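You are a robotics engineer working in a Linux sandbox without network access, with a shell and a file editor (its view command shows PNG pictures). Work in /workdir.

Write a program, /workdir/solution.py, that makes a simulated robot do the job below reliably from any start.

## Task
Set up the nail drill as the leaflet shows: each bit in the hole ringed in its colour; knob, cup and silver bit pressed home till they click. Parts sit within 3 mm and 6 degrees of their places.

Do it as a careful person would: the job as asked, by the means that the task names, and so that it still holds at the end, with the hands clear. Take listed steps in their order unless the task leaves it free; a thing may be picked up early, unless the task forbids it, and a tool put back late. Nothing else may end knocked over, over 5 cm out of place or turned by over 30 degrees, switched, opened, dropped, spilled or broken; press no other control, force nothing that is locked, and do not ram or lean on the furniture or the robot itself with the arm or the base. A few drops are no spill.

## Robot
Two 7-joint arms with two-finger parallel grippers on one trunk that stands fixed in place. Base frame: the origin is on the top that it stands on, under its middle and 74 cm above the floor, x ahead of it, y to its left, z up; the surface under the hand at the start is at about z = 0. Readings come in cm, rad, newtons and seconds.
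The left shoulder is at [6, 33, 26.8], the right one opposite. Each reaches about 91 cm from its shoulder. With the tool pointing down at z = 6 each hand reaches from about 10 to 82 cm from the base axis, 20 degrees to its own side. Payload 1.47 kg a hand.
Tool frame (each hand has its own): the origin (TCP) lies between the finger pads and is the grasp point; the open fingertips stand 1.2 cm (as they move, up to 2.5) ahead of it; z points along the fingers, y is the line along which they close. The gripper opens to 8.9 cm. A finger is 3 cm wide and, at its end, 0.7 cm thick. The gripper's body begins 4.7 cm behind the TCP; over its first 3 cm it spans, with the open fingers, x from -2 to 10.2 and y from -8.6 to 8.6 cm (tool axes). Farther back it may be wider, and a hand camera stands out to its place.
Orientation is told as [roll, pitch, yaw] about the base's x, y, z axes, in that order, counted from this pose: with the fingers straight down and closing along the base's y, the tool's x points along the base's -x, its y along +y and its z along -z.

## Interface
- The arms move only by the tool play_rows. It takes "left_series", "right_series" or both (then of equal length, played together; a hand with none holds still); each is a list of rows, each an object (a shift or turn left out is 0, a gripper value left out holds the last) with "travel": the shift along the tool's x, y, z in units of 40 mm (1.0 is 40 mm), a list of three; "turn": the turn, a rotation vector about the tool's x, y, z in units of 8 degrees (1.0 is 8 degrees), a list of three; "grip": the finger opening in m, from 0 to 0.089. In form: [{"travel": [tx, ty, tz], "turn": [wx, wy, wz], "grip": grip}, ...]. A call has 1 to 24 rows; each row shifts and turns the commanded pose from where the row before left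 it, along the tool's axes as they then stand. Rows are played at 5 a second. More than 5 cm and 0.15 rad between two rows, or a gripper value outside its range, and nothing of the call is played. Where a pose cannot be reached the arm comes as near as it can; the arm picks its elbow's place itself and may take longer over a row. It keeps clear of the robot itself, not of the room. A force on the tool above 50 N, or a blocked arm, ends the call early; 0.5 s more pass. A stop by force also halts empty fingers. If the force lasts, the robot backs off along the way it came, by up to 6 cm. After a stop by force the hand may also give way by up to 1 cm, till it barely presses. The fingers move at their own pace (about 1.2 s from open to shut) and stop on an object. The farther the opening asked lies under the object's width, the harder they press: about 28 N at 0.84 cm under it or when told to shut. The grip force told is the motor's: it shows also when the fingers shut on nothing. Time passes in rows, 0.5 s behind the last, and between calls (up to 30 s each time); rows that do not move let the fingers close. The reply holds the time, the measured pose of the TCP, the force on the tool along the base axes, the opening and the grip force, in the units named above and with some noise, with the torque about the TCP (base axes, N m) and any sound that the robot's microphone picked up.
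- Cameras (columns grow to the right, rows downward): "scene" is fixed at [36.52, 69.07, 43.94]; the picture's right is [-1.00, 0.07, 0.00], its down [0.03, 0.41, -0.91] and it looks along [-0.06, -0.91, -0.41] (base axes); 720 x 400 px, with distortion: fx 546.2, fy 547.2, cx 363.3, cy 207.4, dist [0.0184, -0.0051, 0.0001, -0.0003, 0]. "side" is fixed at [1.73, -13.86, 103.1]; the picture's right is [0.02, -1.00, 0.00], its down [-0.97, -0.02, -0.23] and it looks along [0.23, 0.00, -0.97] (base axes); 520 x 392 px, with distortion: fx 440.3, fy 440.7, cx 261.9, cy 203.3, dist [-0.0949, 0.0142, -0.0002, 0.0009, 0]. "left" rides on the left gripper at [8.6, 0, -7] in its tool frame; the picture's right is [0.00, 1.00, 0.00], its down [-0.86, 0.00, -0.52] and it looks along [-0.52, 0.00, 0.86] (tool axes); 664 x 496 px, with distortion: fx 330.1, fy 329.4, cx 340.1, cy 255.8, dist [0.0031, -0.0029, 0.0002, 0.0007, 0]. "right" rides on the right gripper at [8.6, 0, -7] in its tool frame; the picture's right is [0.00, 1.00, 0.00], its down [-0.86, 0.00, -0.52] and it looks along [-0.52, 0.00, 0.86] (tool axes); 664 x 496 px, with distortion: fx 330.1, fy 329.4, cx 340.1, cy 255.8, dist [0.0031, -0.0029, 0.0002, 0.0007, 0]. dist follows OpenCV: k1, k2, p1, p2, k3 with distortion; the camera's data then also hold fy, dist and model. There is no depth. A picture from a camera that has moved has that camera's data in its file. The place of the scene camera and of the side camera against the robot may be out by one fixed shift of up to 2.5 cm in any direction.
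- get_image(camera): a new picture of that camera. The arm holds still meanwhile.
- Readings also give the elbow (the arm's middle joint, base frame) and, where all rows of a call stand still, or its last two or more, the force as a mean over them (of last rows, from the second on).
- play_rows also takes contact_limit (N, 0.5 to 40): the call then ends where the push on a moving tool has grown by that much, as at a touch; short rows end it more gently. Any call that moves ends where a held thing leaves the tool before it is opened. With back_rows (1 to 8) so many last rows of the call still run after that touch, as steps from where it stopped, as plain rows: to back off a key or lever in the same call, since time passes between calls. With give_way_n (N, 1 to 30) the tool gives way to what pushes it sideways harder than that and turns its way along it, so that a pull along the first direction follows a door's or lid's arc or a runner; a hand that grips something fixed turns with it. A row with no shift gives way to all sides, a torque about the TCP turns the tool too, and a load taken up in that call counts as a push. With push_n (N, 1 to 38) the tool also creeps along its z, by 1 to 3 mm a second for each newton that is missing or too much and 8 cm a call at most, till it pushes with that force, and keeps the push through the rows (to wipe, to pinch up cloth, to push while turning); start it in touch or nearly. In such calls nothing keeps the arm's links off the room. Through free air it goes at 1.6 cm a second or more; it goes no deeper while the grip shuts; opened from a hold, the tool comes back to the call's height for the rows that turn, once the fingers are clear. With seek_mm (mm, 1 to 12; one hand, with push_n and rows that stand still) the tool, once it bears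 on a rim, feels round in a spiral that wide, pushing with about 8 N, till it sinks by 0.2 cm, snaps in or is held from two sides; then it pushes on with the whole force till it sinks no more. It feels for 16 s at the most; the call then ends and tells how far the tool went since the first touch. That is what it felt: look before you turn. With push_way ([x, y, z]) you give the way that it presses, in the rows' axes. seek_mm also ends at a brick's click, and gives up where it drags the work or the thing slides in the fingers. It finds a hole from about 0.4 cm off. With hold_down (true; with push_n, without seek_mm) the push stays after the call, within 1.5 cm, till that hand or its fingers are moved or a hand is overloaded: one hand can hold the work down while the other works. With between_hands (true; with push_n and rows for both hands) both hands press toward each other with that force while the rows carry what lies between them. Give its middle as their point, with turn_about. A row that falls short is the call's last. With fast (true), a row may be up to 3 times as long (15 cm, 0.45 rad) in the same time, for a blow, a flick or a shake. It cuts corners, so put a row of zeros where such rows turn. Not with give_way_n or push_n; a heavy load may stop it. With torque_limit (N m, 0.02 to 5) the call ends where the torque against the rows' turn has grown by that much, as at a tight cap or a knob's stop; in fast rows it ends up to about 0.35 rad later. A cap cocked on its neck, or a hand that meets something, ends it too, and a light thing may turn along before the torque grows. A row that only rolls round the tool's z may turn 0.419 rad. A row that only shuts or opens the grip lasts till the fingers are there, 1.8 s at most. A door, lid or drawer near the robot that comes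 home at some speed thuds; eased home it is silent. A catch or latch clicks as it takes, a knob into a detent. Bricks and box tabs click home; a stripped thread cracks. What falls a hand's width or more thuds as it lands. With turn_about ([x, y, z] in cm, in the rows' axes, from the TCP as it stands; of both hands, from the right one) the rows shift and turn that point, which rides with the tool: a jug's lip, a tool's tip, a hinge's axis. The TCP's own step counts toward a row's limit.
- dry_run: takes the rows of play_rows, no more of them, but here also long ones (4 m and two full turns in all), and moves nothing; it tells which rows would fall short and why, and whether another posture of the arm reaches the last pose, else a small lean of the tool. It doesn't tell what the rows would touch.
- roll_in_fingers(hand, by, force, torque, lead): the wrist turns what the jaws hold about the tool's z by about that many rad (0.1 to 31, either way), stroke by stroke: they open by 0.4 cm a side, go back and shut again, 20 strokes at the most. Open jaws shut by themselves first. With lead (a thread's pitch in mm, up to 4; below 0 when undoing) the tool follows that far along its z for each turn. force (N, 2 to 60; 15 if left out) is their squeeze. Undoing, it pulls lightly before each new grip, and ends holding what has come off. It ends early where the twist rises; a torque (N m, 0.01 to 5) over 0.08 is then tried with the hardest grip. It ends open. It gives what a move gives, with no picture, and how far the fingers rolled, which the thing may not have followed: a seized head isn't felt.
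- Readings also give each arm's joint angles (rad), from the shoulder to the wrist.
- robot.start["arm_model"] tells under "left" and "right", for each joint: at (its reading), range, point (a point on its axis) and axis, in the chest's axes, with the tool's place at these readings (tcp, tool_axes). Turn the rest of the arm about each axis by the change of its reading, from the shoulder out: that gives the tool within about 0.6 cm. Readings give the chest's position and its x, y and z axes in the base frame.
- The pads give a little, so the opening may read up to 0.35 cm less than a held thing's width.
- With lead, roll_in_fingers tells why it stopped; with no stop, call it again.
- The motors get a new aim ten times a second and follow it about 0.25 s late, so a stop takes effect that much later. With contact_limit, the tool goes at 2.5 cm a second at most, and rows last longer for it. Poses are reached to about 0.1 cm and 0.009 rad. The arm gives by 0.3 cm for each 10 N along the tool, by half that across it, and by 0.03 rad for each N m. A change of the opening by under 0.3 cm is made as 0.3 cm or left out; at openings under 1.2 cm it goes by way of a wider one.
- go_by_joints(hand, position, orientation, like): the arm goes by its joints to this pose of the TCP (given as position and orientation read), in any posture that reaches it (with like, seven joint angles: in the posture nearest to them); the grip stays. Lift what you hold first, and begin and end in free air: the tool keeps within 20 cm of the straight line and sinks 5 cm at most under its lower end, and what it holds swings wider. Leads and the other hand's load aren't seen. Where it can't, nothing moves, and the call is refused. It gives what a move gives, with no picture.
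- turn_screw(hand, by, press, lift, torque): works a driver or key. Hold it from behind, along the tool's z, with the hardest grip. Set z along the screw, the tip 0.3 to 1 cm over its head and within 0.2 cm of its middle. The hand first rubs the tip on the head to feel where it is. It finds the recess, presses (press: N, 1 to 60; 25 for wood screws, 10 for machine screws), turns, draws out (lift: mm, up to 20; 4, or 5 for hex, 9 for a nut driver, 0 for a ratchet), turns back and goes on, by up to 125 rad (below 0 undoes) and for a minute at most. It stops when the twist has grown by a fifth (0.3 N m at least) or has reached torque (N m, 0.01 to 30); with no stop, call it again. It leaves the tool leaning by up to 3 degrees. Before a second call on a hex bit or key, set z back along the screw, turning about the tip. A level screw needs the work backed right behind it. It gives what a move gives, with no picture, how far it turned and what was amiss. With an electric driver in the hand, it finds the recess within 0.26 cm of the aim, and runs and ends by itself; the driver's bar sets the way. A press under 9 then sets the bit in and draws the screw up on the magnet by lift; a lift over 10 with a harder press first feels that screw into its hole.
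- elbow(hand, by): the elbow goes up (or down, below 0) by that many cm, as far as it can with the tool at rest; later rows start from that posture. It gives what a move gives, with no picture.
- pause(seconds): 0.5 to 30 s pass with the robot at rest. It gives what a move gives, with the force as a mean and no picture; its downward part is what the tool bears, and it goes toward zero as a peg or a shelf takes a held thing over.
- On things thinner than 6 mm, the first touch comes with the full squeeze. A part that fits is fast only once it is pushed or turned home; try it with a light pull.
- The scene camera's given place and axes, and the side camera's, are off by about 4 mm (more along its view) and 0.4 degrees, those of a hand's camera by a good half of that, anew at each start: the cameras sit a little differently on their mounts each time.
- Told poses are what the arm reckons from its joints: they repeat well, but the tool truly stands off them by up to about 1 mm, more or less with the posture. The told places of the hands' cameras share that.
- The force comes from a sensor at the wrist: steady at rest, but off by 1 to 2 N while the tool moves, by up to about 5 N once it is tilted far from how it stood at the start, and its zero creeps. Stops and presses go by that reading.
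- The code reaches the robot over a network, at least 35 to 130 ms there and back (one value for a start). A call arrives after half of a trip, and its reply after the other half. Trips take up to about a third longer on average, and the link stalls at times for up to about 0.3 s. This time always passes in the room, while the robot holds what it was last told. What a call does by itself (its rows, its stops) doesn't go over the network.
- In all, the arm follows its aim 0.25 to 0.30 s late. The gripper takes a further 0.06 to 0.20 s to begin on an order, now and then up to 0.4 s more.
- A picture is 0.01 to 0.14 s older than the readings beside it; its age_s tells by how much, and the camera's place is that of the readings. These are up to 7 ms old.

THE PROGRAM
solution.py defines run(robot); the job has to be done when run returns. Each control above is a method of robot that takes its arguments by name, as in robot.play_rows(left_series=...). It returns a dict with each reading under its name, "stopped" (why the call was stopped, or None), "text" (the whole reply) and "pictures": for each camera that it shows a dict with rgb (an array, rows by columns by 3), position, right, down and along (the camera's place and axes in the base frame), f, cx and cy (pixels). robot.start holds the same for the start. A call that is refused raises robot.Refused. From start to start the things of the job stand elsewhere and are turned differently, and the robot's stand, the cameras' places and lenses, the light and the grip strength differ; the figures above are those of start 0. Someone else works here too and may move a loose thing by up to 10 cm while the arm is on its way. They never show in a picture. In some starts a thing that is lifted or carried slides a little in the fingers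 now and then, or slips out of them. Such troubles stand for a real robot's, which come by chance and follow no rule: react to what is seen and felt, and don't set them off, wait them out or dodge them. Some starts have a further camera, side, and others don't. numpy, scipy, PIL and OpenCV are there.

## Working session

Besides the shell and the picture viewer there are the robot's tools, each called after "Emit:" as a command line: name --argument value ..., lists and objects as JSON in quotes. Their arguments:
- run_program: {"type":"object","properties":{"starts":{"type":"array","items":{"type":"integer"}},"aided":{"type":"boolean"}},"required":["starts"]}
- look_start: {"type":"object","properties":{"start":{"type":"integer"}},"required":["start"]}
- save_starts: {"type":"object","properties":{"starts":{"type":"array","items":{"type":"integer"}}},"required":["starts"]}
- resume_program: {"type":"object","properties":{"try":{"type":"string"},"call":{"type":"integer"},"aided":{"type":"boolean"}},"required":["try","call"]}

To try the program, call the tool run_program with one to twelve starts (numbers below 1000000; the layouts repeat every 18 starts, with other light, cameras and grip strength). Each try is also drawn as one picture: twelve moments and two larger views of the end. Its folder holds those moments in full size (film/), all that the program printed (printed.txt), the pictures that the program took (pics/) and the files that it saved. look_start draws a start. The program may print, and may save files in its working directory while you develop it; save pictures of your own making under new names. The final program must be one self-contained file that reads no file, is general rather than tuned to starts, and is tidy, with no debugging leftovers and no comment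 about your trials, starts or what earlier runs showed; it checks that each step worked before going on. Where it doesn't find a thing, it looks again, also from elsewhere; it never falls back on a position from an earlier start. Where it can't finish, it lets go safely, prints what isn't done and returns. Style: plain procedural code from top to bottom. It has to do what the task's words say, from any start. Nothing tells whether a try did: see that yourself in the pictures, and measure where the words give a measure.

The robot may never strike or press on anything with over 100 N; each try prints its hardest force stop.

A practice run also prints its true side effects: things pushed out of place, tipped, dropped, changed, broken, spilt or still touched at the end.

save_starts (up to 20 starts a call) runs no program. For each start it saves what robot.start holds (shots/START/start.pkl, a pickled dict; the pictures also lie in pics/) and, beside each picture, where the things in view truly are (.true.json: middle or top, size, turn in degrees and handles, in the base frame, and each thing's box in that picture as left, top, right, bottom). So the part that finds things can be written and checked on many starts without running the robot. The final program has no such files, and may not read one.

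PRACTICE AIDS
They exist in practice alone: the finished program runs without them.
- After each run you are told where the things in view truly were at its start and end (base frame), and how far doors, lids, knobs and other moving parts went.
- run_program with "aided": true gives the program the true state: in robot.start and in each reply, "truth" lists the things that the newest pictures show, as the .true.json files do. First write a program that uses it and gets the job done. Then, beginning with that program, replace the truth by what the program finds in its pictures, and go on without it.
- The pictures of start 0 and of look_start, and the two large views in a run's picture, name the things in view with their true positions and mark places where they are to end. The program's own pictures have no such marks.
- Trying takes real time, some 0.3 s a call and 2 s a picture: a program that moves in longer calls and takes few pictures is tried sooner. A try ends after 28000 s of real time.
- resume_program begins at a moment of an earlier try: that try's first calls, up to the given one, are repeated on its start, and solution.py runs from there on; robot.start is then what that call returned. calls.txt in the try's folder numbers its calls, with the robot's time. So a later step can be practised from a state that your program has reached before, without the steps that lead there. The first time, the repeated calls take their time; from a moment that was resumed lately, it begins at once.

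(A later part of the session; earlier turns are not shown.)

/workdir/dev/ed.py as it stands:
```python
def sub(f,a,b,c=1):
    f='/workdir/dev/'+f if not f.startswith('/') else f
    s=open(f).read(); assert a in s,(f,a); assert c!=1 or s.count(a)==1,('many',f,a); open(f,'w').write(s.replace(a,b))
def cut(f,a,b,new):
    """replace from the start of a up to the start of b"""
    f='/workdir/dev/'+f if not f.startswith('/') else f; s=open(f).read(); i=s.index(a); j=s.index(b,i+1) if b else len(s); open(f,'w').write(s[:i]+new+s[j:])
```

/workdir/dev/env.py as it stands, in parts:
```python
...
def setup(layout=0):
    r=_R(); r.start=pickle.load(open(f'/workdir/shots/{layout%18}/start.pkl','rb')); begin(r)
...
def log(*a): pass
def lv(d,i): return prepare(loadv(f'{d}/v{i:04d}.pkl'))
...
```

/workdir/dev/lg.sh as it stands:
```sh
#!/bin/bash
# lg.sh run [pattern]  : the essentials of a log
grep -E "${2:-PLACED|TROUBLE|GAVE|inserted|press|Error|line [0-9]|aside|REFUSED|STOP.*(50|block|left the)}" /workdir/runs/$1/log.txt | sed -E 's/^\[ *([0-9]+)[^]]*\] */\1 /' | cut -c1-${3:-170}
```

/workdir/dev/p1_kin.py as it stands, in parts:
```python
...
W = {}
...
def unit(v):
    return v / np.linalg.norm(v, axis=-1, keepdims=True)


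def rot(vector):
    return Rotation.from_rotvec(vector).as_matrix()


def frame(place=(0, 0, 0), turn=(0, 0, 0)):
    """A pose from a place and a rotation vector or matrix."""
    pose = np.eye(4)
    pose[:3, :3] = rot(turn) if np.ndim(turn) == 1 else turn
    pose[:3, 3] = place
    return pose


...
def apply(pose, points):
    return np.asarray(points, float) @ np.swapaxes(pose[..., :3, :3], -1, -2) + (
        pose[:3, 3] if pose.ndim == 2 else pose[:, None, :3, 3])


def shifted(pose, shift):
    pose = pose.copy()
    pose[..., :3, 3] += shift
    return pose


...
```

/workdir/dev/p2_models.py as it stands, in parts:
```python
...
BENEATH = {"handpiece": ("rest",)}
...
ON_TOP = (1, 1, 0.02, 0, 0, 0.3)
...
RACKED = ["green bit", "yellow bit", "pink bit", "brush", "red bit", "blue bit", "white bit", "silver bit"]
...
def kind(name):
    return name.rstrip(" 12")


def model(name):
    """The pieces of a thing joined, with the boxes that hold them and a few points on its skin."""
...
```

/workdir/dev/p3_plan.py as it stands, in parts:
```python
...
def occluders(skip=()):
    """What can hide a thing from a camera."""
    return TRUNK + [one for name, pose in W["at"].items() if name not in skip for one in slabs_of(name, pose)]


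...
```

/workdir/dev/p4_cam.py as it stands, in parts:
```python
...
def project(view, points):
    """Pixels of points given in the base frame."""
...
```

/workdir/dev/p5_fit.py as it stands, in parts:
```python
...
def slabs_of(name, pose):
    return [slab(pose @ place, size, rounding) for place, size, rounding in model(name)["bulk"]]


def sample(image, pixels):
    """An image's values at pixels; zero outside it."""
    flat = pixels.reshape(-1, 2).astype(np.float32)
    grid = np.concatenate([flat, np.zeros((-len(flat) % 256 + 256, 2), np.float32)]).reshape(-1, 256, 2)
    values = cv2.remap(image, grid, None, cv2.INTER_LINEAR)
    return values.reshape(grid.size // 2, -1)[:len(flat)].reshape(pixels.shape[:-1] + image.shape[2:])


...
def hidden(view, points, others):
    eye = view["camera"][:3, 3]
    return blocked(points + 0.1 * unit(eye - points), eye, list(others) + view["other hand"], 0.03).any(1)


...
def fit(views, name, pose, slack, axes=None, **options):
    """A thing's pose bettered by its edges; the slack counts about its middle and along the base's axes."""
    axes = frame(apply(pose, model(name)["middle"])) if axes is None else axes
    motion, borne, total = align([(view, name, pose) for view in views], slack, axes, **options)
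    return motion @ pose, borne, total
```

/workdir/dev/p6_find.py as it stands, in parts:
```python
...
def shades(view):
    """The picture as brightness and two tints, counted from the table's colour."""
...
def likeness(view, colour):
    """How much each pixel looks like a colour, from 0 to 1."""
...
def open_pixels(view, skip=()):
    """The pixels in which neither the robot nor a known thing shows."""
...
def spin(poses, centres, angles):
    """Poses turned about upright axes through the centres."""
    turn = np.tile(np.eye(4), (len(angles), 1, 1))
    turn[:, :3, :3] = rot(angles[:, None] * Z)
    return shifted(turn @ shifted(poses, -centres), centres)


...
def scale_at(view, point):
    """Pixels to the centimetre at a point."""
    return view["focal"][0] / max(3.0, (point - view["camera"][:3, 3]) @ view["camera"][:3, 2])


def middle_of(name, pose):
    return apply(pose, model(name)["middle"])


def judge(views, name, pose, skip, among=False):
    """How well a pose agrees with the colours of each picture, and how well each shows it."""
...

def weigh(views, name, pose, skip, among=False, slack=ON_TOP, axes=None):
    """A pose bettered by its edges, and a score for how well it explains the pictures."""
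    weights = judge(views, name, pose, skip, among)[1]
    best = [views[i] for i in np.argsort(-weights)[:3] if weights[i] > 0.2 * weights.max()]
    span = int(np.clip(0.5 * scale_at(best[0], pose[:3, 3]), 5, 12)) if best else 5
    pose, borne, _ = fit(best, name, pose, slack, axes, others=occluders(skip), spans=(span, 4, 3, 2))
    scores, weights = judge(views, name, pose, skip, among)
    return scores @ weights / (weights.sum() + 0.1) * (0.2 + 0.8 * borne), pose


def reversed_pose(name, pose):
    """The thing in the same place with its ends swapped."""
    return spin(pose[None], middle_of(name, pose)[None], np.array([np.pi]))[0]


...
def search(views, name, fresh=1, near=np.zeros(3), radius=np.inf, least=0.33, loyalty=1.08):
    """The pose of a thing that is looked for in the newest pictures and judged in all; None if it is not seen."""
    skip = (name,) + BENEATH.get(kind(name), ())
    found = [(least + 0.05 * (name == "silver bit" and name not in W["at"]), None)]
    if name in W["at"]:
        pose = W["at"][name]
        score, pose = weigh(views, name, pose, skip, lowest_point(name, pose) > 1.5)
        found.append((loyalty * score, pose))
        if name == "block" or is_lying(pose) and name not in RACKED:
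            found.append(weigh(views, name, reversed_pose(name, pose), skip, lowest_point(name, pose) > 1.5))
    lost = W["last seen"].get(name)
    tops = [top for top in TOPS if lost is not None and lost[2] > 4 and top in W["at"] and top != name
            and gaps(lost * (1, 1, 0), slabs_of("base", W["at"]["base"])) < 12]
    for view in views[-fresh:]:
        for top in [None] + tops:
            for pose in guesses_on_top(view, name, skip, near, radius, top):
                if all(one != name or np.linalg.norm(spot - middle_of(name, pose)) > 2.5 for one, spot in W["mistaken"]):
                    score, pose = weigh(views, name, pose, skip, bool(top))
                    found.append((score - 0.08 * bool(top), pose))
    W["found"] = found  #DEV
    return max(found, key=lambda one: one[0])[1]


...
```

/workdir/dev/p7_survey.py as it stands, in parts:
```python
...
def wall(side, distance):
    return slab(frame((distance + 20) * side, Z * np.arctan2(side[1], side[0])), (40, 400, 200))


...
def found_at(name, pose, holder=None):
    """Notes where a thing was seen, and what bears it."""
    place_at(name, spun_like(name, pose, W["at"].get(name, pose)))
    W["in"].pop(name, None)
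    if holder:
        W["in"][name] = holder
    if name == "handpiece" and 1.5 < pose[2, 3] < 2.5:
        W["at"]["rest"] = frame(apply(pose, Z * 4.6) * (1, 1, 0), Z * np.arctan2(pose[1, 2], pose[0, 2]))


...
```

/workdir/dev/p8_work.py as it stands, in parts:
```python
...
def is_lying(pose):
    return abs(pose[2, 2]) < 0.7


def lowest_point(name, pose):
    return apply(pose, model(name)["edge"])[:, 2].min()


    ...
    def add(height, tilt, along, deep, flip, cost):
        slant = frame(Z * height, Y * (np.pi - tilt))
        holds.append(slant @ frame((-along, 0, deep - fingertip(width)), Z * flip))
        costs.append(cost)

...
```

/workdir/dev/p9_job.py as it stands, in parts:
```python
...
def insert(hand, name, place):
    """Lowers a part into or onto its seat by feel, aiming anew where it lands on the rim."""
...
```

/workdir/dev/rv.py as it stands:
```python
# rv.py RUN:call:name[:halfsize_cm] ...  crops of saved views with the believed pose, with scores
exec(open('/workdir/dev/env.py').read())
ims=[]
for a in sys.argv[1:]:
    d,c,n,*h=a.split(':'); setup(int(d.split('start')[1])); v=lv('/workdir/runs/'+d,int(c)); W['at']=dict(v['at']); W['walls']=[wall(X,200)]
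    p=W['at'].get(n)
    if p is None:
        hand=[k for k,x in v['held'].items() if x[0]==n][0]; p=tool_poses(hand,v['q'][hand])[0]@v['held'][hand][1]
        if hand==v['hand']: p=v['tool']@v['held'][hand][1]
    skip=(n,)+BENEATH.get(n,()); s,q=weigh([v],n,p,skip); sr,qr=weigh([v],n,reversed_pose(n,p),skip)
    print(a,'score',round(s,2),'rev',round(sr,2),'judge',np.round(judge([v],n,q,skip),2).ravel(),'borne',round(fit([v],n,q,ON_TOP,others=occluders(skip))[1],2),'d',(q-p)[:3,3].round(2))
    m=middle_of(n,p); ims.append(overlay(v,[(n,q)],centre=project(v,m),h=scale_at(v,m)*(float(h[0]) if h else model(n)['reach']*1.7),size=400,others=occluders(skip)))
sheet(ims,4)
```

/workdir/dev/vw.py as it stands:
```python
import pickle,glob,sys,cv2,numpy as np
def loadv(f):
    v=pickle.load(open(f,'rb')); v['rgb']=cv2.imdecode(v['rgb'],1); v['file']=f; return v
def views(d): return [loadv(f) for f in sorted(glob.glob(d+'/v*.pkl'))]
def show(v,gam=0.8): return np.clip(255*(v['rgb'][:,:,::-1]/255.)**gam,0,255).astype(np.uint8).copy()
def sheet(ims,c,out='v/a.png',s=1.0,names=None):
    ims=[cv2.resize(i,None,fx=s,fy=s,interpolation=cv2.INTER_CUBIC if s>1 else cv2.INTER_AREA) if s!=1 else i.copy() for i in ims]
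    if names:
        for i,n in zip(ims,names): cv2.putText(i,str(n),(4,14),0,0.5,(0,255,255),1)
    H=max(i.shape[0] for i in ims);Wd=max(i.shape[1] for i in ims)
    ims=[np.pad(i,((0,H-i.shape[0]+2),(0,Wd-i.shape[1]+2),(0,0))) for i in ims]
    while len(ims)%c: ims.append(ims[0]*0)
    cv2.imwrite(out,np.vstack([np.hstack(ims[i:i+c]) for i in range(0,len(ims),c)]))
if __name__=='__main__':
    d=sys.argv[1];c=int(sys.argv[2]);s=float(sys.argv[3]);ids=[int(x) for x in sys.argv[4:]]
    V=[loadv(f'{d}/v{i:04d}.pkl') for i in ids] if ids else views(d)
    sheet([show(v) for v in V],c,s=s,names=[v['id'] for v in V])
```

```bash
cd /workdir && A=""; for d in runs/019_* runs/020_*; do r=$(basename $d); for c in $(dev/lg.sh $r "recheck cup" | awk '{print $1}'); do A="$A $r:$c:cup"; done; done; python dev/rv.py $A
```

```text
019_start2:560:cup score 0.83 rev 0.75 judge [ 0.9 15.1] borne 0.92 d [-0.03 -0.14  0.01]
019_start2:582:cup score 0.17 rev 0.15 judge [ 0.47 19.61] borne 0.2 d [ 0.28 -0.18  0.  ]
019_start4:591:cup score 0.8 rev 0.61 judge [ 0.8  16.08] borne 0.99 d [ 0.13 -0.13  0.01]
019_start4:605:cup score 0.36 rev 0.25 judge [ 0.61 19.62] borne 0.5 d [-0.51 -0.27 -0.02]
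019_start6:521:cup score 0.88 rev 0.79 judge [ 0.92 18.18] borne 0.95 d [0.23 0.11 0.02]
020_start10:632:cup score 0.83 rev 0.71 judge [ 0.84 15.8 ] borne 0.98 d [-0.15 -0.11  0.01]
020_start11:453:cup score 0.85 rev 0.77 judge [ 0.88 17.36] borne 0.96 d [-0.03  0.05  0.01]
020_start12:469:cup score 0.76 rev 0.82 judge [ 0.87 15.78] borne 0.85 d [ 0.15 -0.26  0.03]
020_start13:490:cup score 0.86 rev 0.79 judge [ 0.87 17.01] borne 0.99 d [ 0.14 -0.    0.01]
020_start13:507:cup score 0.38 rev 0.59 judge [ 0.71 16.92] borne 0.5 d [ 0.25 -0.46 -0.01]
020_start17:441:cup score 0.41 rev 0.27 judge [ 0.44 20.19] borne 0.92 d [ 0.01  0.09 -0.01]
020_start7:423:cup score 0.49 rev 0.3 judge [ 0.53 19.53] borne 0.91 d [0.11 0.03 0.  ]
020_start9:489:cup score 0.28 rev 0.17 judge [ 0.59 17.23] borne 0.32 d [ 0.28 -0.15  0.  ]
020_start9:491:cup score 0.49 rev 0.36 judge [ 0.53 20.82] borne 0.91 d [ 0.07  0.07 -0.01]
020_start9:497:cup score 0.01 rev 0.01 judge [ 0.04 20.05] borne 0.18 d [ 0.31 -0.2   0.01]
020_start9:504:cup score 0.57 rev 0.41 judge [ 0.6  21.12] borne 0.93 d [0.09 0.17 0.02]
```

View /workdir/v/a.png

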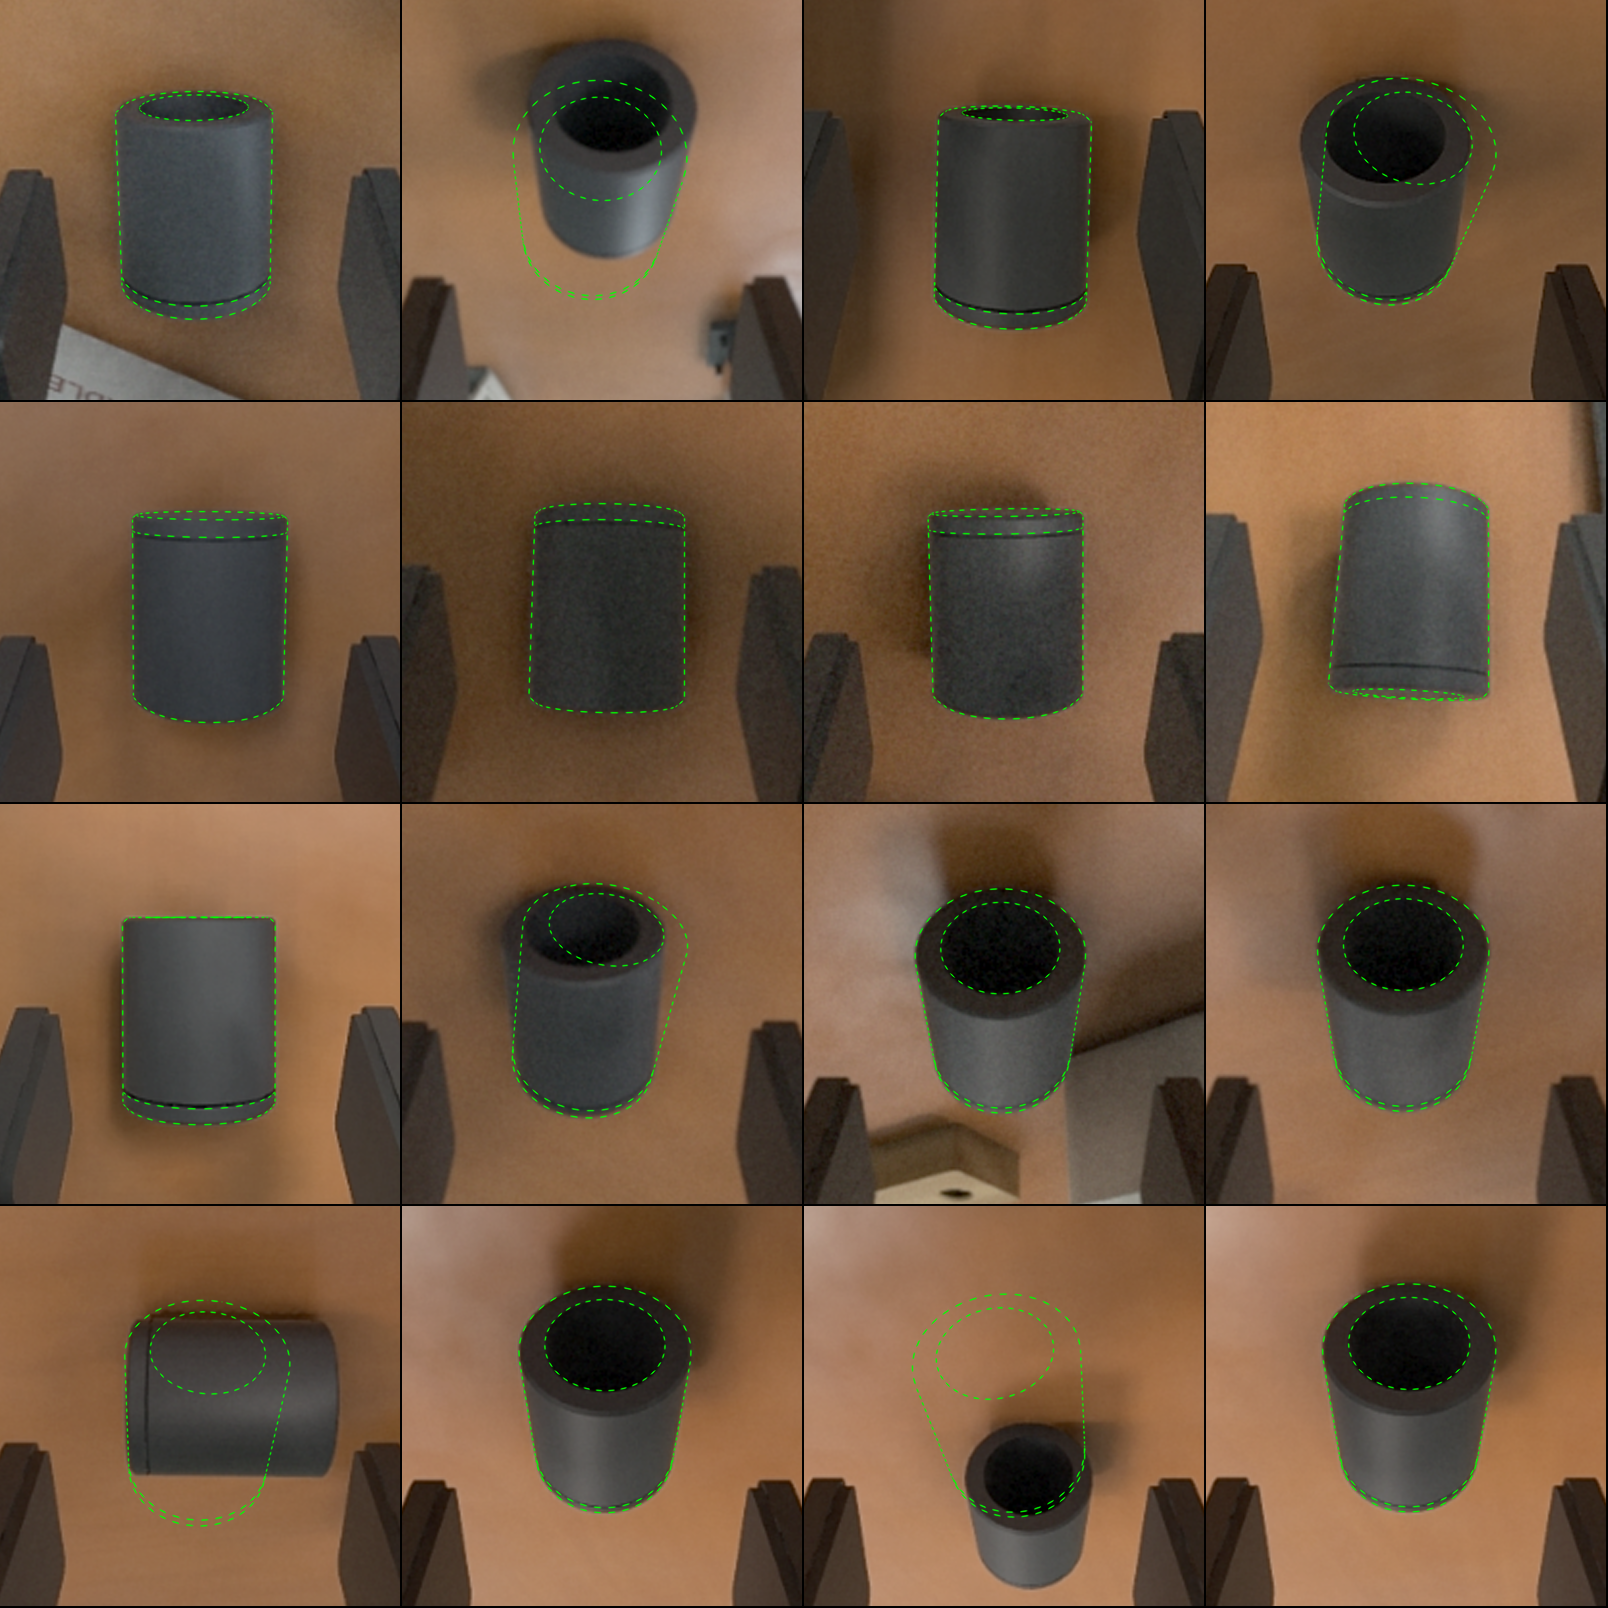

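```bash
cd /workdir && cat > dev/t42.py <<'EOF'
exec(open('/workdir/dev/env.py').read())
import re
for d in sorted(glob.glob('/workdir/runs/019*')+glob.glob('/workdir/runs/020*')):
    txt=open(d+'/log.txt').read()
    for m in re.finditer(r'\[ *(\d+) [^\]]*\] PLACED cup',txt):
        c=int(m.group(1)); setup(int(d.split('start')[1])); out=[]
        for i in (c-1,c):
            v=lv(d,i); W['at']=dict(v['at']); p=fit([v],'cup',W['at']['cup'],(0.2,0.2,0.1,0,0,0),others=occluders(('cup',)))[0]
            circle=np.array([rot(Z*a)@X for a in np.arange(16)*np.pi/8])
            pts=[apply(p,r*circle+4.4*Z) for r in (0.6,1.47)]
            b=[np.median(sample(shades(v),project(v,x))[:,0]) for x in pts]
            hid=(hidden(v,pts[0],occluders(('cup',)))|(sample(v['free'],project(v,pts[0]))<0.5)).mean()
            out.append(f"{b[0]-b[1]:5.2f} hid {hid:.1f} elev {unit(v['camera'][:3,3]-pts[0][0])[2]:.2f}")
        print(d[-11:],c,out)
EOF
python dev/t42.py; for r in 020_start5 020_start9; do dev/lg.sh $r "recheck (orange|handp)" 200 | head -5; done
```

```text
/019_start2 608 ['-1.98 hid 0.0 elev 0.98', '-1.53 hid 0.0 elev 0.33']
/019_start4 639 ['-2.08 hid 0.0 elev 0.95', '-1.72 hid 0.0 elev 0.33']
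/019_start6 559 ['-0.08 hid 0.0 elev 0.00', '-0.11 hid 1.0 elev 0.33']
020_start10 660 ['-1.50 hid 0.0 elev 0.18', '-1.21 hid 0.0 elev 0.57']
020_start11 477 ['-0.30 hid 0.0 elev -0.06', '-1.68 hid 0.0 elev 0.33']
020_start12 493 [' 0.03 hid 0.0 elev 0.29', '-0.07 hid 0.0 elev 0.33']
020_start12 505 [' 0.05 hid 0.0 elev 0.81', '-0.04 hid 0.0 elev 0.33']
020_start12 516 [' 0.04 hid 0.0 elev 0.83', '-0.17 hid 0.0 elev 0.32']
020_start13 530 ['-2.62 hid 0.0 elev 0.87', '-1.93 hid 0.0 elev 0.32']
020_start17 469 ['-2.19 hid 0.0 elev 0.95', '-1.79 hid 0.0 elev 0.33']
/020_start7 447 ['-2.33 hid 0.0 elev 0.94', '-1.65 hid 0.0 elev 0.33']
/020_start9 531 ['-1.98 hid 0.0 elev 0.94', '-1.60 hid 0.0 elev 0.33']
261 recheck orange sleeve 1 0.46 [ 24.96 -20.33   0.  ] z[0. 0. 1.] yaw57.0 -> [ 25.12 -20.47   0.  ] z[0. 0. 1.] yaw-81.9
313 recheck orange sleeve 2 0.33 [ 17.16 -37.17  -0.  ] z[0. 0. 1.] yaw40.8 -> None
321 recheck orange sleeve 2 0.33 [ 17.22 -37.17  -0.  ] z[0. 0. 1.] yaw-74.3 -> None
329 recheck orange sleeve 2 0.33 [ 17.21 -37.15  -0.  ] z[0. 0. 1.] yaw53.9 -> None
337 recheck orange sleeve 2 0.33 [ 17.21 -37.14   0.  ] z[0. 0. 1.] yaw-97.3 -> None
243 recheck orange sleeve 1 0.84 [ 42.42 -32.98  -0.  ] z[0. 0. 1.] yaw-118.6 -> [ 42.34 -33.03  -0.  ] z[0. 0. 1.] yaw-119.7
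326 recheck orange sleeve 2 0.53 [43.36 -8.46 -0.01] z[0. 0. 1.] yaw-52.0 -> [43.39 -8.46 -0.01] z[0. 0. 1.] yaw-44.4
539 recheck handpiece 0.33 [ 34.46 -30.93   1.8 ] z[ 0.03 -1.    0.  ] yaw1.5 -> None
543 recheck handpiece 0.33 [ 33.33 -36.02   1.8 ] z[0.1  0.99 0.  ] yaw174.4 -> None
548 recheck handpiece 0.34 [ 33.59 -31.31   1.21] z[ 0.12 -0.99  0.  ] yaw7.0 -> [ 33.74 -30.95   1.22] z[ 0.12 -0.99  0.  ] yaw6.7
```

```bash
cd /workdir && A=""; for d in runs/019_* runs/020_*; do r=$(basename $d); for c in $(dev/lg.sh $r "recheck handp" | awk '{print $1}'); do A="$A $r:$c:handpiece:7.5"; done; done; python dev/rv.py $A 020_start5:313:"orange sleeve 2":3
```

```text
019_start2:614:handpiece:7.5 score 0.33 rev 0.06 judge [ 0.55 23.72] borne 0.52 d [ 0.21 -0.01 -0.03]
019_start4:647:handpiece:7.5 score 0.21 rev 0.07 judge [ 0.53 24.39] borne 0.31 d [-0.07 -0.04 -0.02]
019_start4:650:handpiece:7.5 score 0.06 rev 0.03 judge [ 0.2 16.5] borne 0.22 d [-0.17 -0.12 -0.  ]
019_start4:652:handpiece:7.5 score 0.11 rev 0.05 judge [ 0.24 13.19] borne 0.38 d [-0.02 -0.04  0.  ]
019_start4:654:handpiece:7.5 score 0.31 rev 0.09 judge [ 0.46 13.26] borne 0.64 d [-0.22 -0.11  0.01]
019_start6:565:handpiece:7.5 score 0.49 rev 0.08 judge [ 0.58 25.98] borne 0.81 d [ 0.04 -0.03  0.01]
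020_start10:665:handpiece:7.5 score 0.24 rev 0.06 judge [ 0.49 24.44] borne 0.34 d [-0.05 -0.01  0.  ]
020_start10:668:handpiece:7.5 score 0.14 rev 0.07 judge [ 0.26 14.33] borne 0.44 d [-0.01 -0.01  0.01]
020_start10:671:handpiece:7.5 score 0.36 rev 0.07 judge [ 0.55 24.23] borne 0.56 d [ 0.1   0.04 -0.03]
020_start11:481:handpiece:7.5 score 0.47 rev 0.08 judge [ 0.56 24.78] borne 0.8 d [-0.07 -0.08 -0.03]
020_start12:520:handpiece:7.5 score 0.53 rev 0.19 judge [ 0.55 16.1 ] borne 0.96 d [ 0.26 -0.06  0.06]
020_start12:537:handpiece:7.5 score 0.62 rev 0.13 judge [ 0.73 24.98] borne 0.82 d [-0.02  0.03  0.01]
020_start13:539:handpiece:7.5 score 0.46 rev 0.14 judge [ 0.48 11.55] borne 0.97 d [-0.   -0.05 -0.  ]
020_start17:476:handpiece:7.5 score 0.46 rev 0.07 judge [ 0.53 25.08] borne 0.82 d [ 0.05 -0.03 -0.01]
020_start7:453:handpiece:7.5 score 0.43 rev 0.08 judge [ 0.55 25.28] borne 0.74 d [ 0.11 -0.09 -0.01]
020_start9:539:handpiece:7.5 score 0.25 rev 0.05 judge [ 0.56 18.8 ] borne 0.36 d [-0.    0.02  0.01]
020_start9:543:handpiece:7.5 score 0.15 rev 0.07 judge [0.31 3.86] borne 0.38 d [0.44 0.24 0.  ]
020_start9:548:handpiece:7.5 score 0.32 rev 0.08 judge [ 0.48 11.64] borne 0.8 d [0.15 0.36 0.01]
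020_start9:557:handpiece:7.5 score 0.5 rev 0.12 judge [ 0.51 13.54] borne 0.97 d [ 0.03 -0.11  0.01]
020_start5:313:orange sleeve 2:3 score 0.22 rev 0.23 judge [ 0.22 22.79] borne 0.99 d [ 0.22 -0.04 -0.  ]
```

View /workdir/v/a.png

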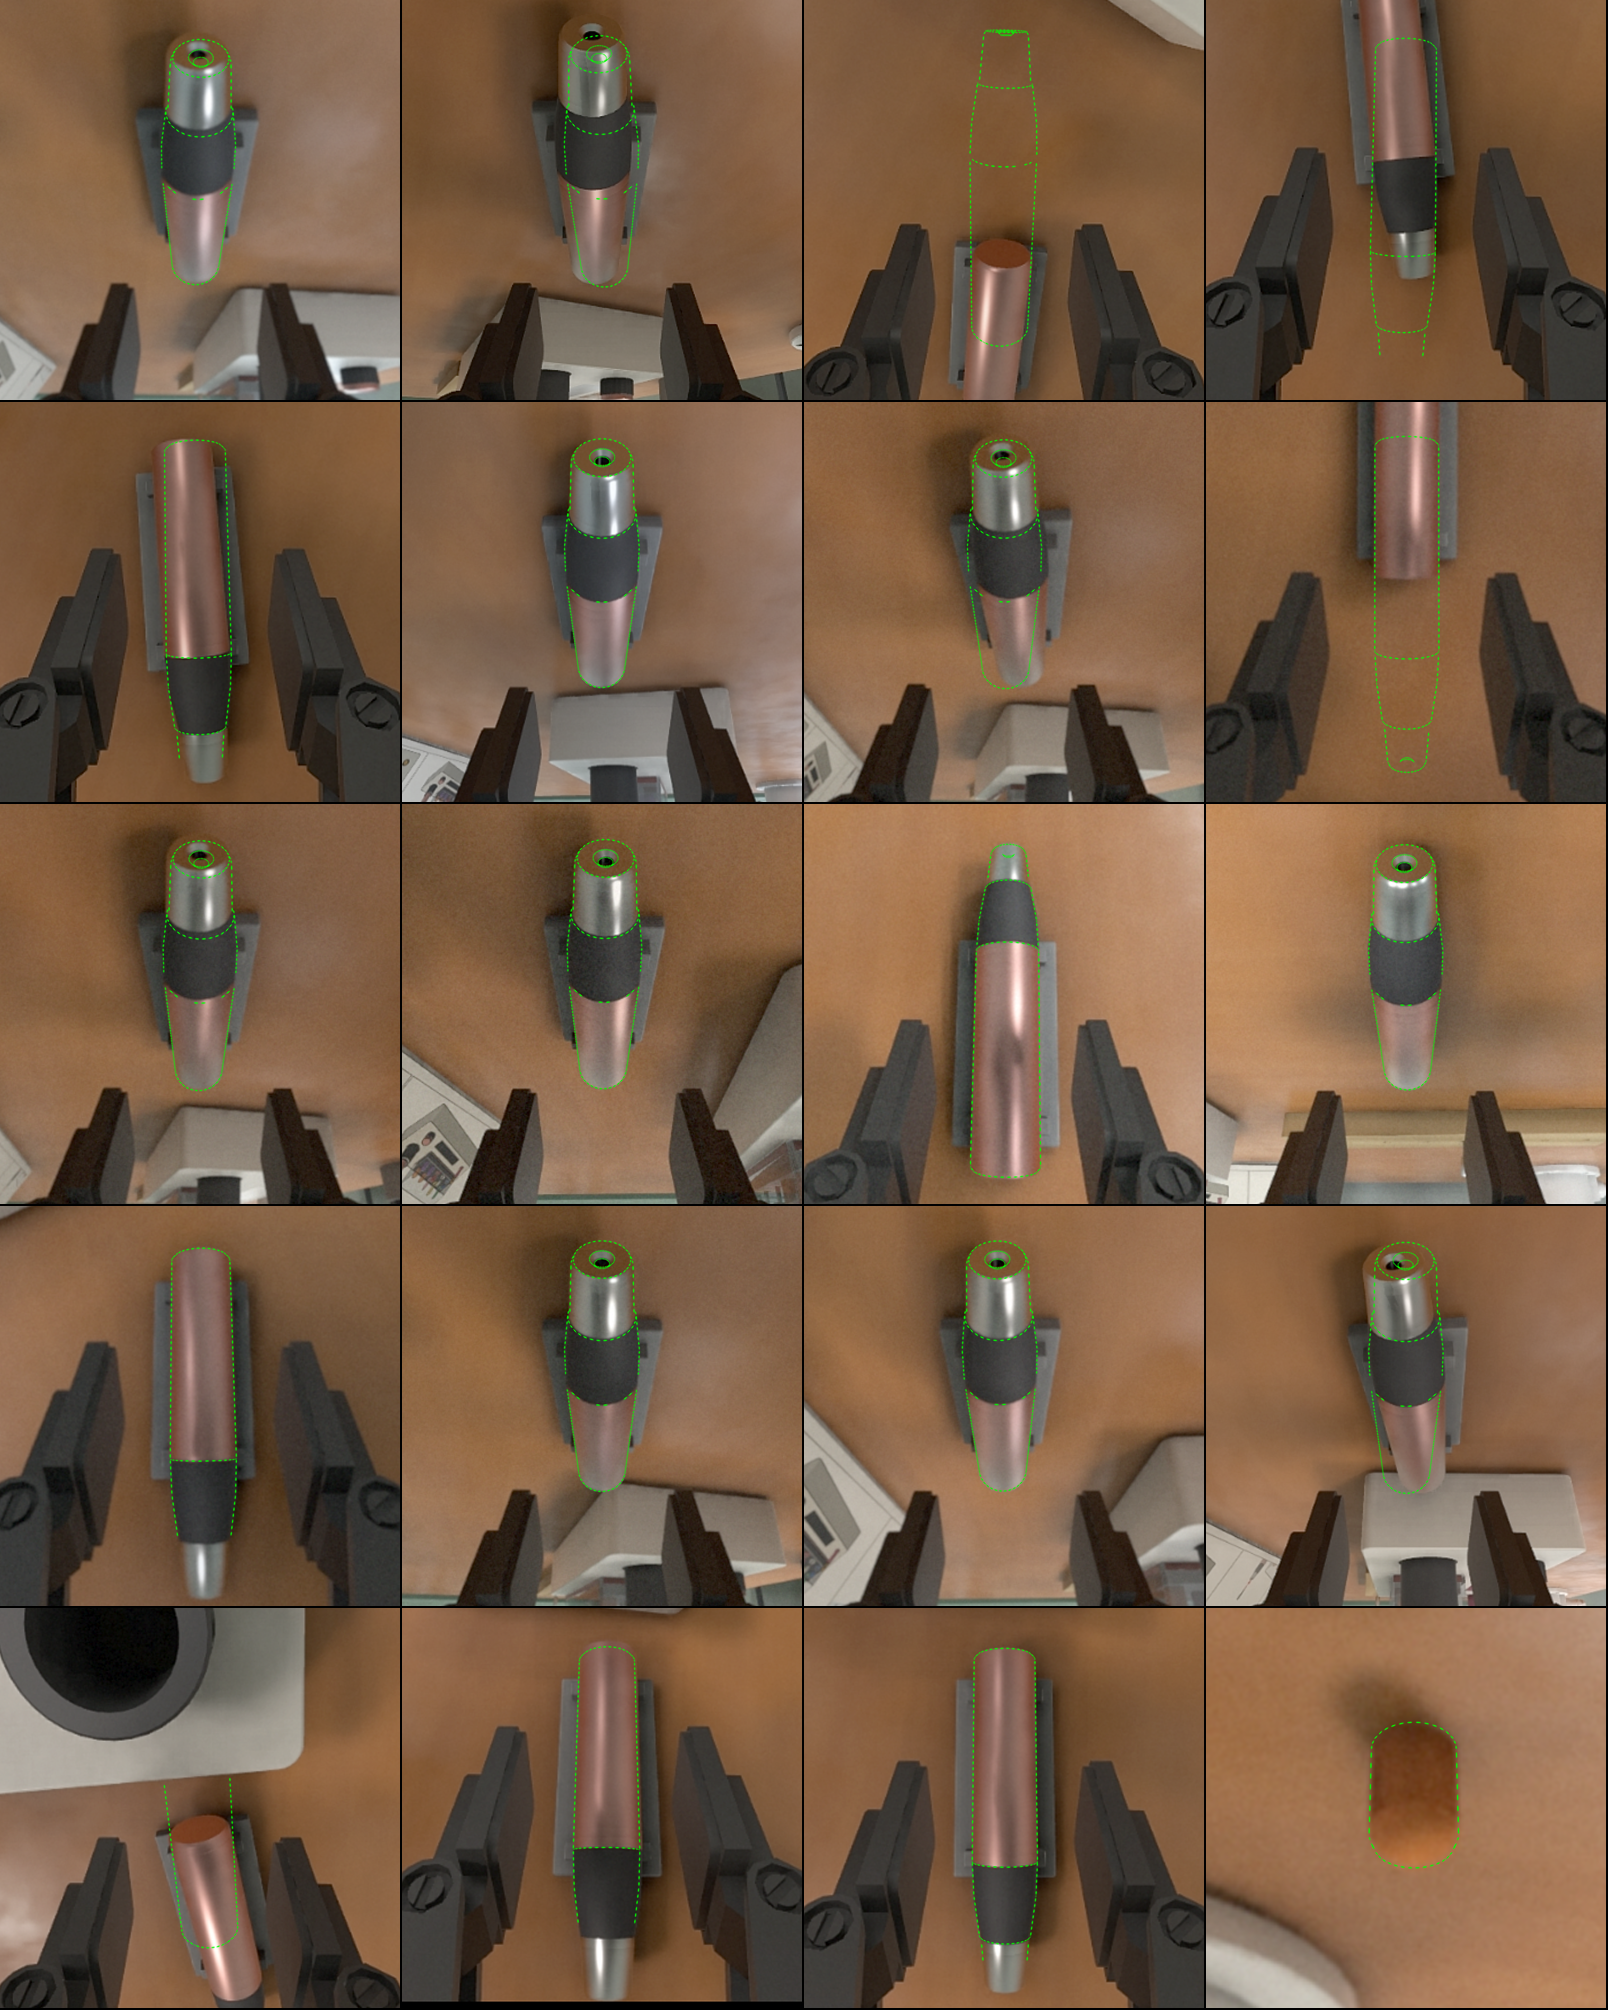

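```bash
cd /workdir && cat > /tmp/e.py <<'EOF'
import sys; sys.path.insert(0,'/workdir/dev')
from ed import *
cut('p6_find.py','def weigh(','def reversed_pose(','''def rest_under(handpiece):
    return frame(apply(handpiece, Z * 4.6) * (1, 1, 0), Z * np.arctan2(handpiece[1, 2], handpiece[0, 2]))


def is_on_rest(handpiece):
    return 1.5 < handpiece[2, 3] < 2.5


def rest_seen(views, handpiece):
    """How clearly the grey rest shows on either side of the lying handpiece."""
    strips = apply(rest_under(handpiece), [(x, y, 0.6) for x in np.linspace(-3.4, 3.4, 9) for y in (-1.7, 1.7)])
    grey, shown = 0.05, 0.1
    for view in views:
        pixels = project(view, strips)
        weight = sample(open_pixels(view, ("handpiece", "rest")), pixels) * ~hidden(view, strips, slabs_of("handpiece", handpiece))
        grey, shown = grey + weight @ sample(likeness(view, "grey"), pixels), shown + weight.sum()
    return grey / shown


def weigh(views, name, pose, skip, among=False, slack=ON_TOP, axes=None, tries=1):
    """A pose bettered by its edges, and a score for how well it explains the pictures."""
    weights = judge(views, name, pose, skip, among)[1]
    best = [views[i] for i in np.argsort(-weights)[:3] if weights[i] > 0.2 * weights.max()]
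    span = int(np.clip(0.5 * scale_at(best[0], pose[:3, 3]), 5, 12)) if best else 5
    found, start = [], pose
    for _ in range(tries):
        fitted, borne, _ = fit(best, name, start, slack, axes, others=occluders(skip), spans=(span, 4, 3, 2))
        scores, weights = judge(views, name, fitted, skip, among)
        found.append((scores @ weights / (weights.sum() + 0.1) * (0.2 + 0.8 * borne), fitted))
        score, pose = max(found, key=lambda one: one[0])
        if borne > 0.8 and pose is fitted or score < 0.1:
            break
        x, y, yaw = W["dice"].normal(0, (0.25, 0.25, 0.06))
        start = shifted(spin(pose[None], middle_of(name, pose)[None], np.array([yaw]))[0], (x, y, 0))
    if name == "handpiece" and best:
        grey = rest_seen(best, pose)
        score *= 0.6 + 0.9 * grey if is_on_rest(pose) else 1 - 0.7 * grey
    W["borne"] = borne  #DEV
    return score, pose


''')
sub('p6_find.py','''        pose = W["at"][name]
        score, pose = weigh(views, name, pose, skip, lowest_point(name, pose) > 1.5)
        found.append((loyalty * score, pose))
        if name == "block" or is_lying(pose) and name not in RACKED:
            found.append(weigh(views, name, reversed_pose(name, pose), skip, lowest_point(name, pose) > 1.5))
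''','''        among = lowest_point(name, W["at"][name]) > 1.5
        known = [weigh(views, name, W["at"][name], skip, among, tries=14)]
        if name == "block" or is_lying(W["at"][name]) and name not in RACKED:
            known.append(weigh(views, name, reversed_pose(name, known[0][1]), skip, among, tries=3))
        found += [(loyalty * score, pose) for score, pose in known]
''')
sub('p6_find.py','''                    score, pose = weigh(views, name, pose, skip, bool(top))
''','''                    score, pose = weigh(views, name, pose, skip, bool(top), tries=1 + 3 * np.isfinite(radius))
''')
sub('p7_survey.py','''    if name == "handpiece" and 1.5 < pose[2, 3] < 2.5:
        W["at"]["rest"] = frame(apply(pose, Z * 4.6) * (1, 1, 0), Z * np.arctan2(pose[1, 2], pose[0, 2]))
''','''    if name == "handpiece" and is_on_rest(pose):
        W["at"]["rest"] = rest_under(pose)
''')
EOF
python /tmp/e.py; cat > dev/t43.py <<'EOF'
exec(open('/workdir/dev/env.py').read())
import re,collections
R=collections.defaultdict(list)
for d in sorted(glob.glob('/workdir/runs/019*')+glob.glob('/workdir/runs/020*')):
    txt=open(d+'/log.txt').read(); setup(int(d.split('start')[1])); W['walls']=[wall(X,200)]
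    for m in re.finditer(r'\[ *(\d+) [^\]]*\] recheck (\D+?( [12])?) \d\.\d',txt):
        c,n=int(m.group(1)),m.group(2)
        if len(sys.argv)>1 and not re.search(sys.argv[1],n): continue
        out=[]
        for sh in (0,0.6):
            v=lv(d,c); v['shadow']=sh; W['at']=dict(v['at']); p=W['at'][n]
            if n in RACKED and not is_lying(p): break
            s,q=weigh([v],n,p,(n,)+BENEATH.get(n,()),tries=14); out.append(s)
        if out: R[kind(n)].append((*out,W['borne'],d[-7:]+':'+str(c)))
for n,r in R.items():
    r.sort(); print(n,len(r),'median %.2f/%.2f'%tuple(np.median([x[:2] for x in r],0)),' '.join('%.2f/%.2f b%.2f %s,'%x for x in r[:7 if n=='handpiece' else 4]))
EOF
OMP_NUM_THREADS=1 python dev/t43.py
```

```text
block 18 median 0.76/0.77 0.02/0.03 b0.14 _start2:34, 0.43/0.46 b0.31 _start5:40, 0.73/0.74 b0.96 _start9:41, 0.74/0.75 b0.96 start17:37,
red bit 14 median 0.68/0.69 0.59/0.62 b0.99 _start4:61, 0.59/0.60 b0.65 start11:77, 0.60/0.62 b0.90 _start8:70, 0.61/0.62 b0.50 start17:71,
blue bit 24 median 0.70/0.72 0.37/0.50 b0.62 _start6:120, 0.41/0.41 b0.35 _start2:142, 0.49/0.49 b0.59 _start6:124, 0.52/0.54 b0.66 _start8:121,
orange sleeve 32 median 0.46/0.47 0.09/0.09 b0.95 _start5:360, 0.19/0.22 b0.98 _start5:345, 0.21/0.23 b0.93 _start5:321, 0.22/0.25 b0.99 _start5:313,
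purple sleeve 23 median 0.83/0.89 0.56/0.74 b1.00 _start9:288, 0.70/0.82 b1.00 start17:317, 0.73/0.77 b0.93 _start4:360, 0.74/0.87 b1.00 _start9:352,
hood 11 median 0.85/0.85 0.71/0.72 b0.97 _start3:472, 0.76/0.76 b0.97 _start9:385, 0.82/0.82 b0.96 _start6:432, 0.83/0.83 b0.97 start17:347,
knob 11 median 0.61/0.61 0.46/0.46 b0.83 _start3:499, 0.49/0.48 b0.90 _start4:412, 0.51/0.56 b0.96 start17:373, 0.52/0.52 b0.86 start12:402,
cup 16 median 0.66/0.76 0.01/0.02 b0.17 _start9:497, 0.28/0.28 b0.30 _start9:489, 0.30/0.20 b0.13 _start2:582, 0.41/0.58 b0.91 start17:441,
handpiece 19 median 0.62/0.66 0.06/0.06 b0.15 _start4:650, 0.16/0.13 b0.84 _start9:548, 0.16/0.15 b0.39 _start4:652, 0.19/0.17 b0.44 start10:668, 0.21/0.23 b0.32 _start9:543, 0.46/0.48 b0.31 _start4:647, 0.51/0.72 b0.80 _start2:614,
silver bit 3 median 0.22/0.20 0.04/0.04 b0.20 _start6:614, 0.22/0.20 b0.43 _start6:611, 0.52/0.52 b0.43 _start6:645,
```

```bash
cd /workdir && cat > dev/t44.py <<'EOF'
exec(open('/workdir/dev/env.py').read())
import re
pat,col=sys.argv[1:3]; rows=[]
for d in sorted(glob.glob('/workdir/runs/019*')+glob.glob('/workdir/runs/020*')):
    txt=open(d+'/log.txt').read(); setup(int(d.split('start')[1])); W['walls']=[wall(X,200)]; seen=set()
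    for m in re.finditer(r'\[ *(\d+) [^\]]*\] recheck (\D+?( [12])?) \d\.\d',txt):
        c,n=int(m.group(1)),m.group(2)
        if not re.search(pat,n) or n in seen: continue
        seen.add(n); v=lv(d,c); W['at']=dict(v['at']); s,p=weigh([v],n,W['at'][n],(n,)+BENEATH.get(n,()),tries=14)
        sh=model(n); P=apply(p,sh['centre']); N=sh['normal']@p[:3,:3].T; f=np.sum(unit(v['camera'][:3,3]-P)*N,1)
        ok=(f>0.45)&(sh['colour']==col); S=sample(shades(v),project(v,P))
        ring=middle_of(n,p)*(1,1,0)+2.2*np.array([rot(Z*a)@X for a in np.arange(20)*0.314]); T=np.median(sample(shades(v),project(v,ring)),0)
        print(d[-7:],c,'%.2f'%s,'side',np.median(S[ok&(N[:,2]<0.3)],0).round(2),'top',np.median(S[ok&(N[:,2]>0.7)],0).round(2),'table',T.round(2))
EOF
OMP_NUM_THREADS=1 python dev/t44.py orange orange | sort -k3
```

```text
_start5 313 0.22 side [-0.92  0.31 -0.46] top [-0.09  0.19 -0.33] table [ 0.02 -0.   -0.02]
_start8 260 0.28 side [-0.17  0.19 -0.21] top [-0.07  0.12 -0.15] table [-0.08  0.03 -0.04]
start13 280 0.35 side [-0.82  0.29 -0.39] top [-0.05  0.19 -0.28] table [ 0.   -0.    0.01]
start10 461 0.36 side [-0.88  0.32 -0.45] top [ 0.04  0.18 -0.24] table [ 0.2  -0.05  0.16]
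_start6 308 0.39 side [-0.82  0.34 -0.43] top [ 0.13  0.18 -0.24] table [ 0.24 -0.06  0.14]
start17 238 0.41 side [-0.49  0.23 -0.24] top [ 0.06  0.16 -0.19] table [-0.09  0.01 -0.01]
_start4 328 0.43 side [-0.46  0.21 -0.19] top [-0.08  0.15 -0.2 ] table [-0.18  0.01 -0.04]
_start7 291 0.44 side [-0.84  0.34 -0.48] top [ 0.08  0.18 -0.23] table [ 0.22 -0.04  0.13]
_start5 261 0.46 side [-0.43  0.23 -0.24] top [ 0.03  0.15 -0.2 ] table [-0.07  0.02  0.  ]
start11 302 0.46 side [-0.79  0.27 -0.39] top [ 0.06  0.18 -0.19] table [ 0.13 -0.05  0.17]
start13 332 0.52 side [-0.8   0.28 -0.34] top [-0.04  0.17 -0.2 ] table [-0.    0.01  0.01]
start12 259 0.52 side [-0.86  0.29 -0.33] top [ 0.09  0.13 -0.17] table [ 0.27 -0.12  0.23]
start11 250 0.53 side [-0.94  0.34 -0.43] top [-0.1   0.16 -0.22] table [ 0.07 -0.    0.01]
start17 292 0.54 side [-0.79  0.31 -0.4 ] top [ 0.15  0.15 -0.17] table [ 0.28 -0.06  0.19]
_start4 247 0.55 side [-0.68  0.24 -0.31] top [-0.04  0.17 -0.23] table [ 0.09 -0.06  0.15]
_start9 326 0.57 side [-0.43  0.22 -0.23] top [ 0.06  0.14 -0.16] table [-0.04  0.01 -0.02]
start10 409 0.58 side [-0.56  0.28 -0.35] top [-0.05  0.18 -0.23] table [-0.04  0.02  0.  ]
start12 313 0.59 side [-0.88  0.35 -0.44] top [ 0.19  0.15 -0.24] table [ 0.31 -0.06  0.1 ]
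_start7 240 0.60 side [-0.33  0.21 -0.13] top [ 0.02  0.15 -0.16] table [-0.06 -0.    0.04]
_start3 313 0.60 side [-0.77  0.27 -0.36] top [-0.01  0.15 -0.2 ] table [ 0.1  -0.04  0.14]
_start6 377 0.61 side [-0.69  0.28 -0.28] top [ 0.06  0.17 -0.16] table [ 0.18 -0.07  0.24]
_start2 348 0.62 side [-0.41  0.22 -0.17] top [ 0.03  0.18 -0.22] table [ 0.01  0.02 -0.01]
_start3 259 0.63 side [-0.5   0.24 -0.19] top [ 0.02  0.15 -0.17] table [ 0.03  0.01 -0.  ]
_start2 403 0.71 side [nan nan nan] top [ 0.08  0.15 -0.15] table [ 0.03  0.02 -0.02]
_start9 243 0.78 side [-0.26  0.2  -0.12] top [ 0.09  0.15 -0.16] table [ 0.02 -0.    0.01]
numpy/_core/fromnumeric.py:3860: RuntimeWarning: Mean of empty slice.
  return _methods._mean(a, axis=axis, dtype=dtype,
numpy/_core/_methods.py:136: RuntimeWarning: invalid value encountered in divide
  ret = um.true_divide(
```

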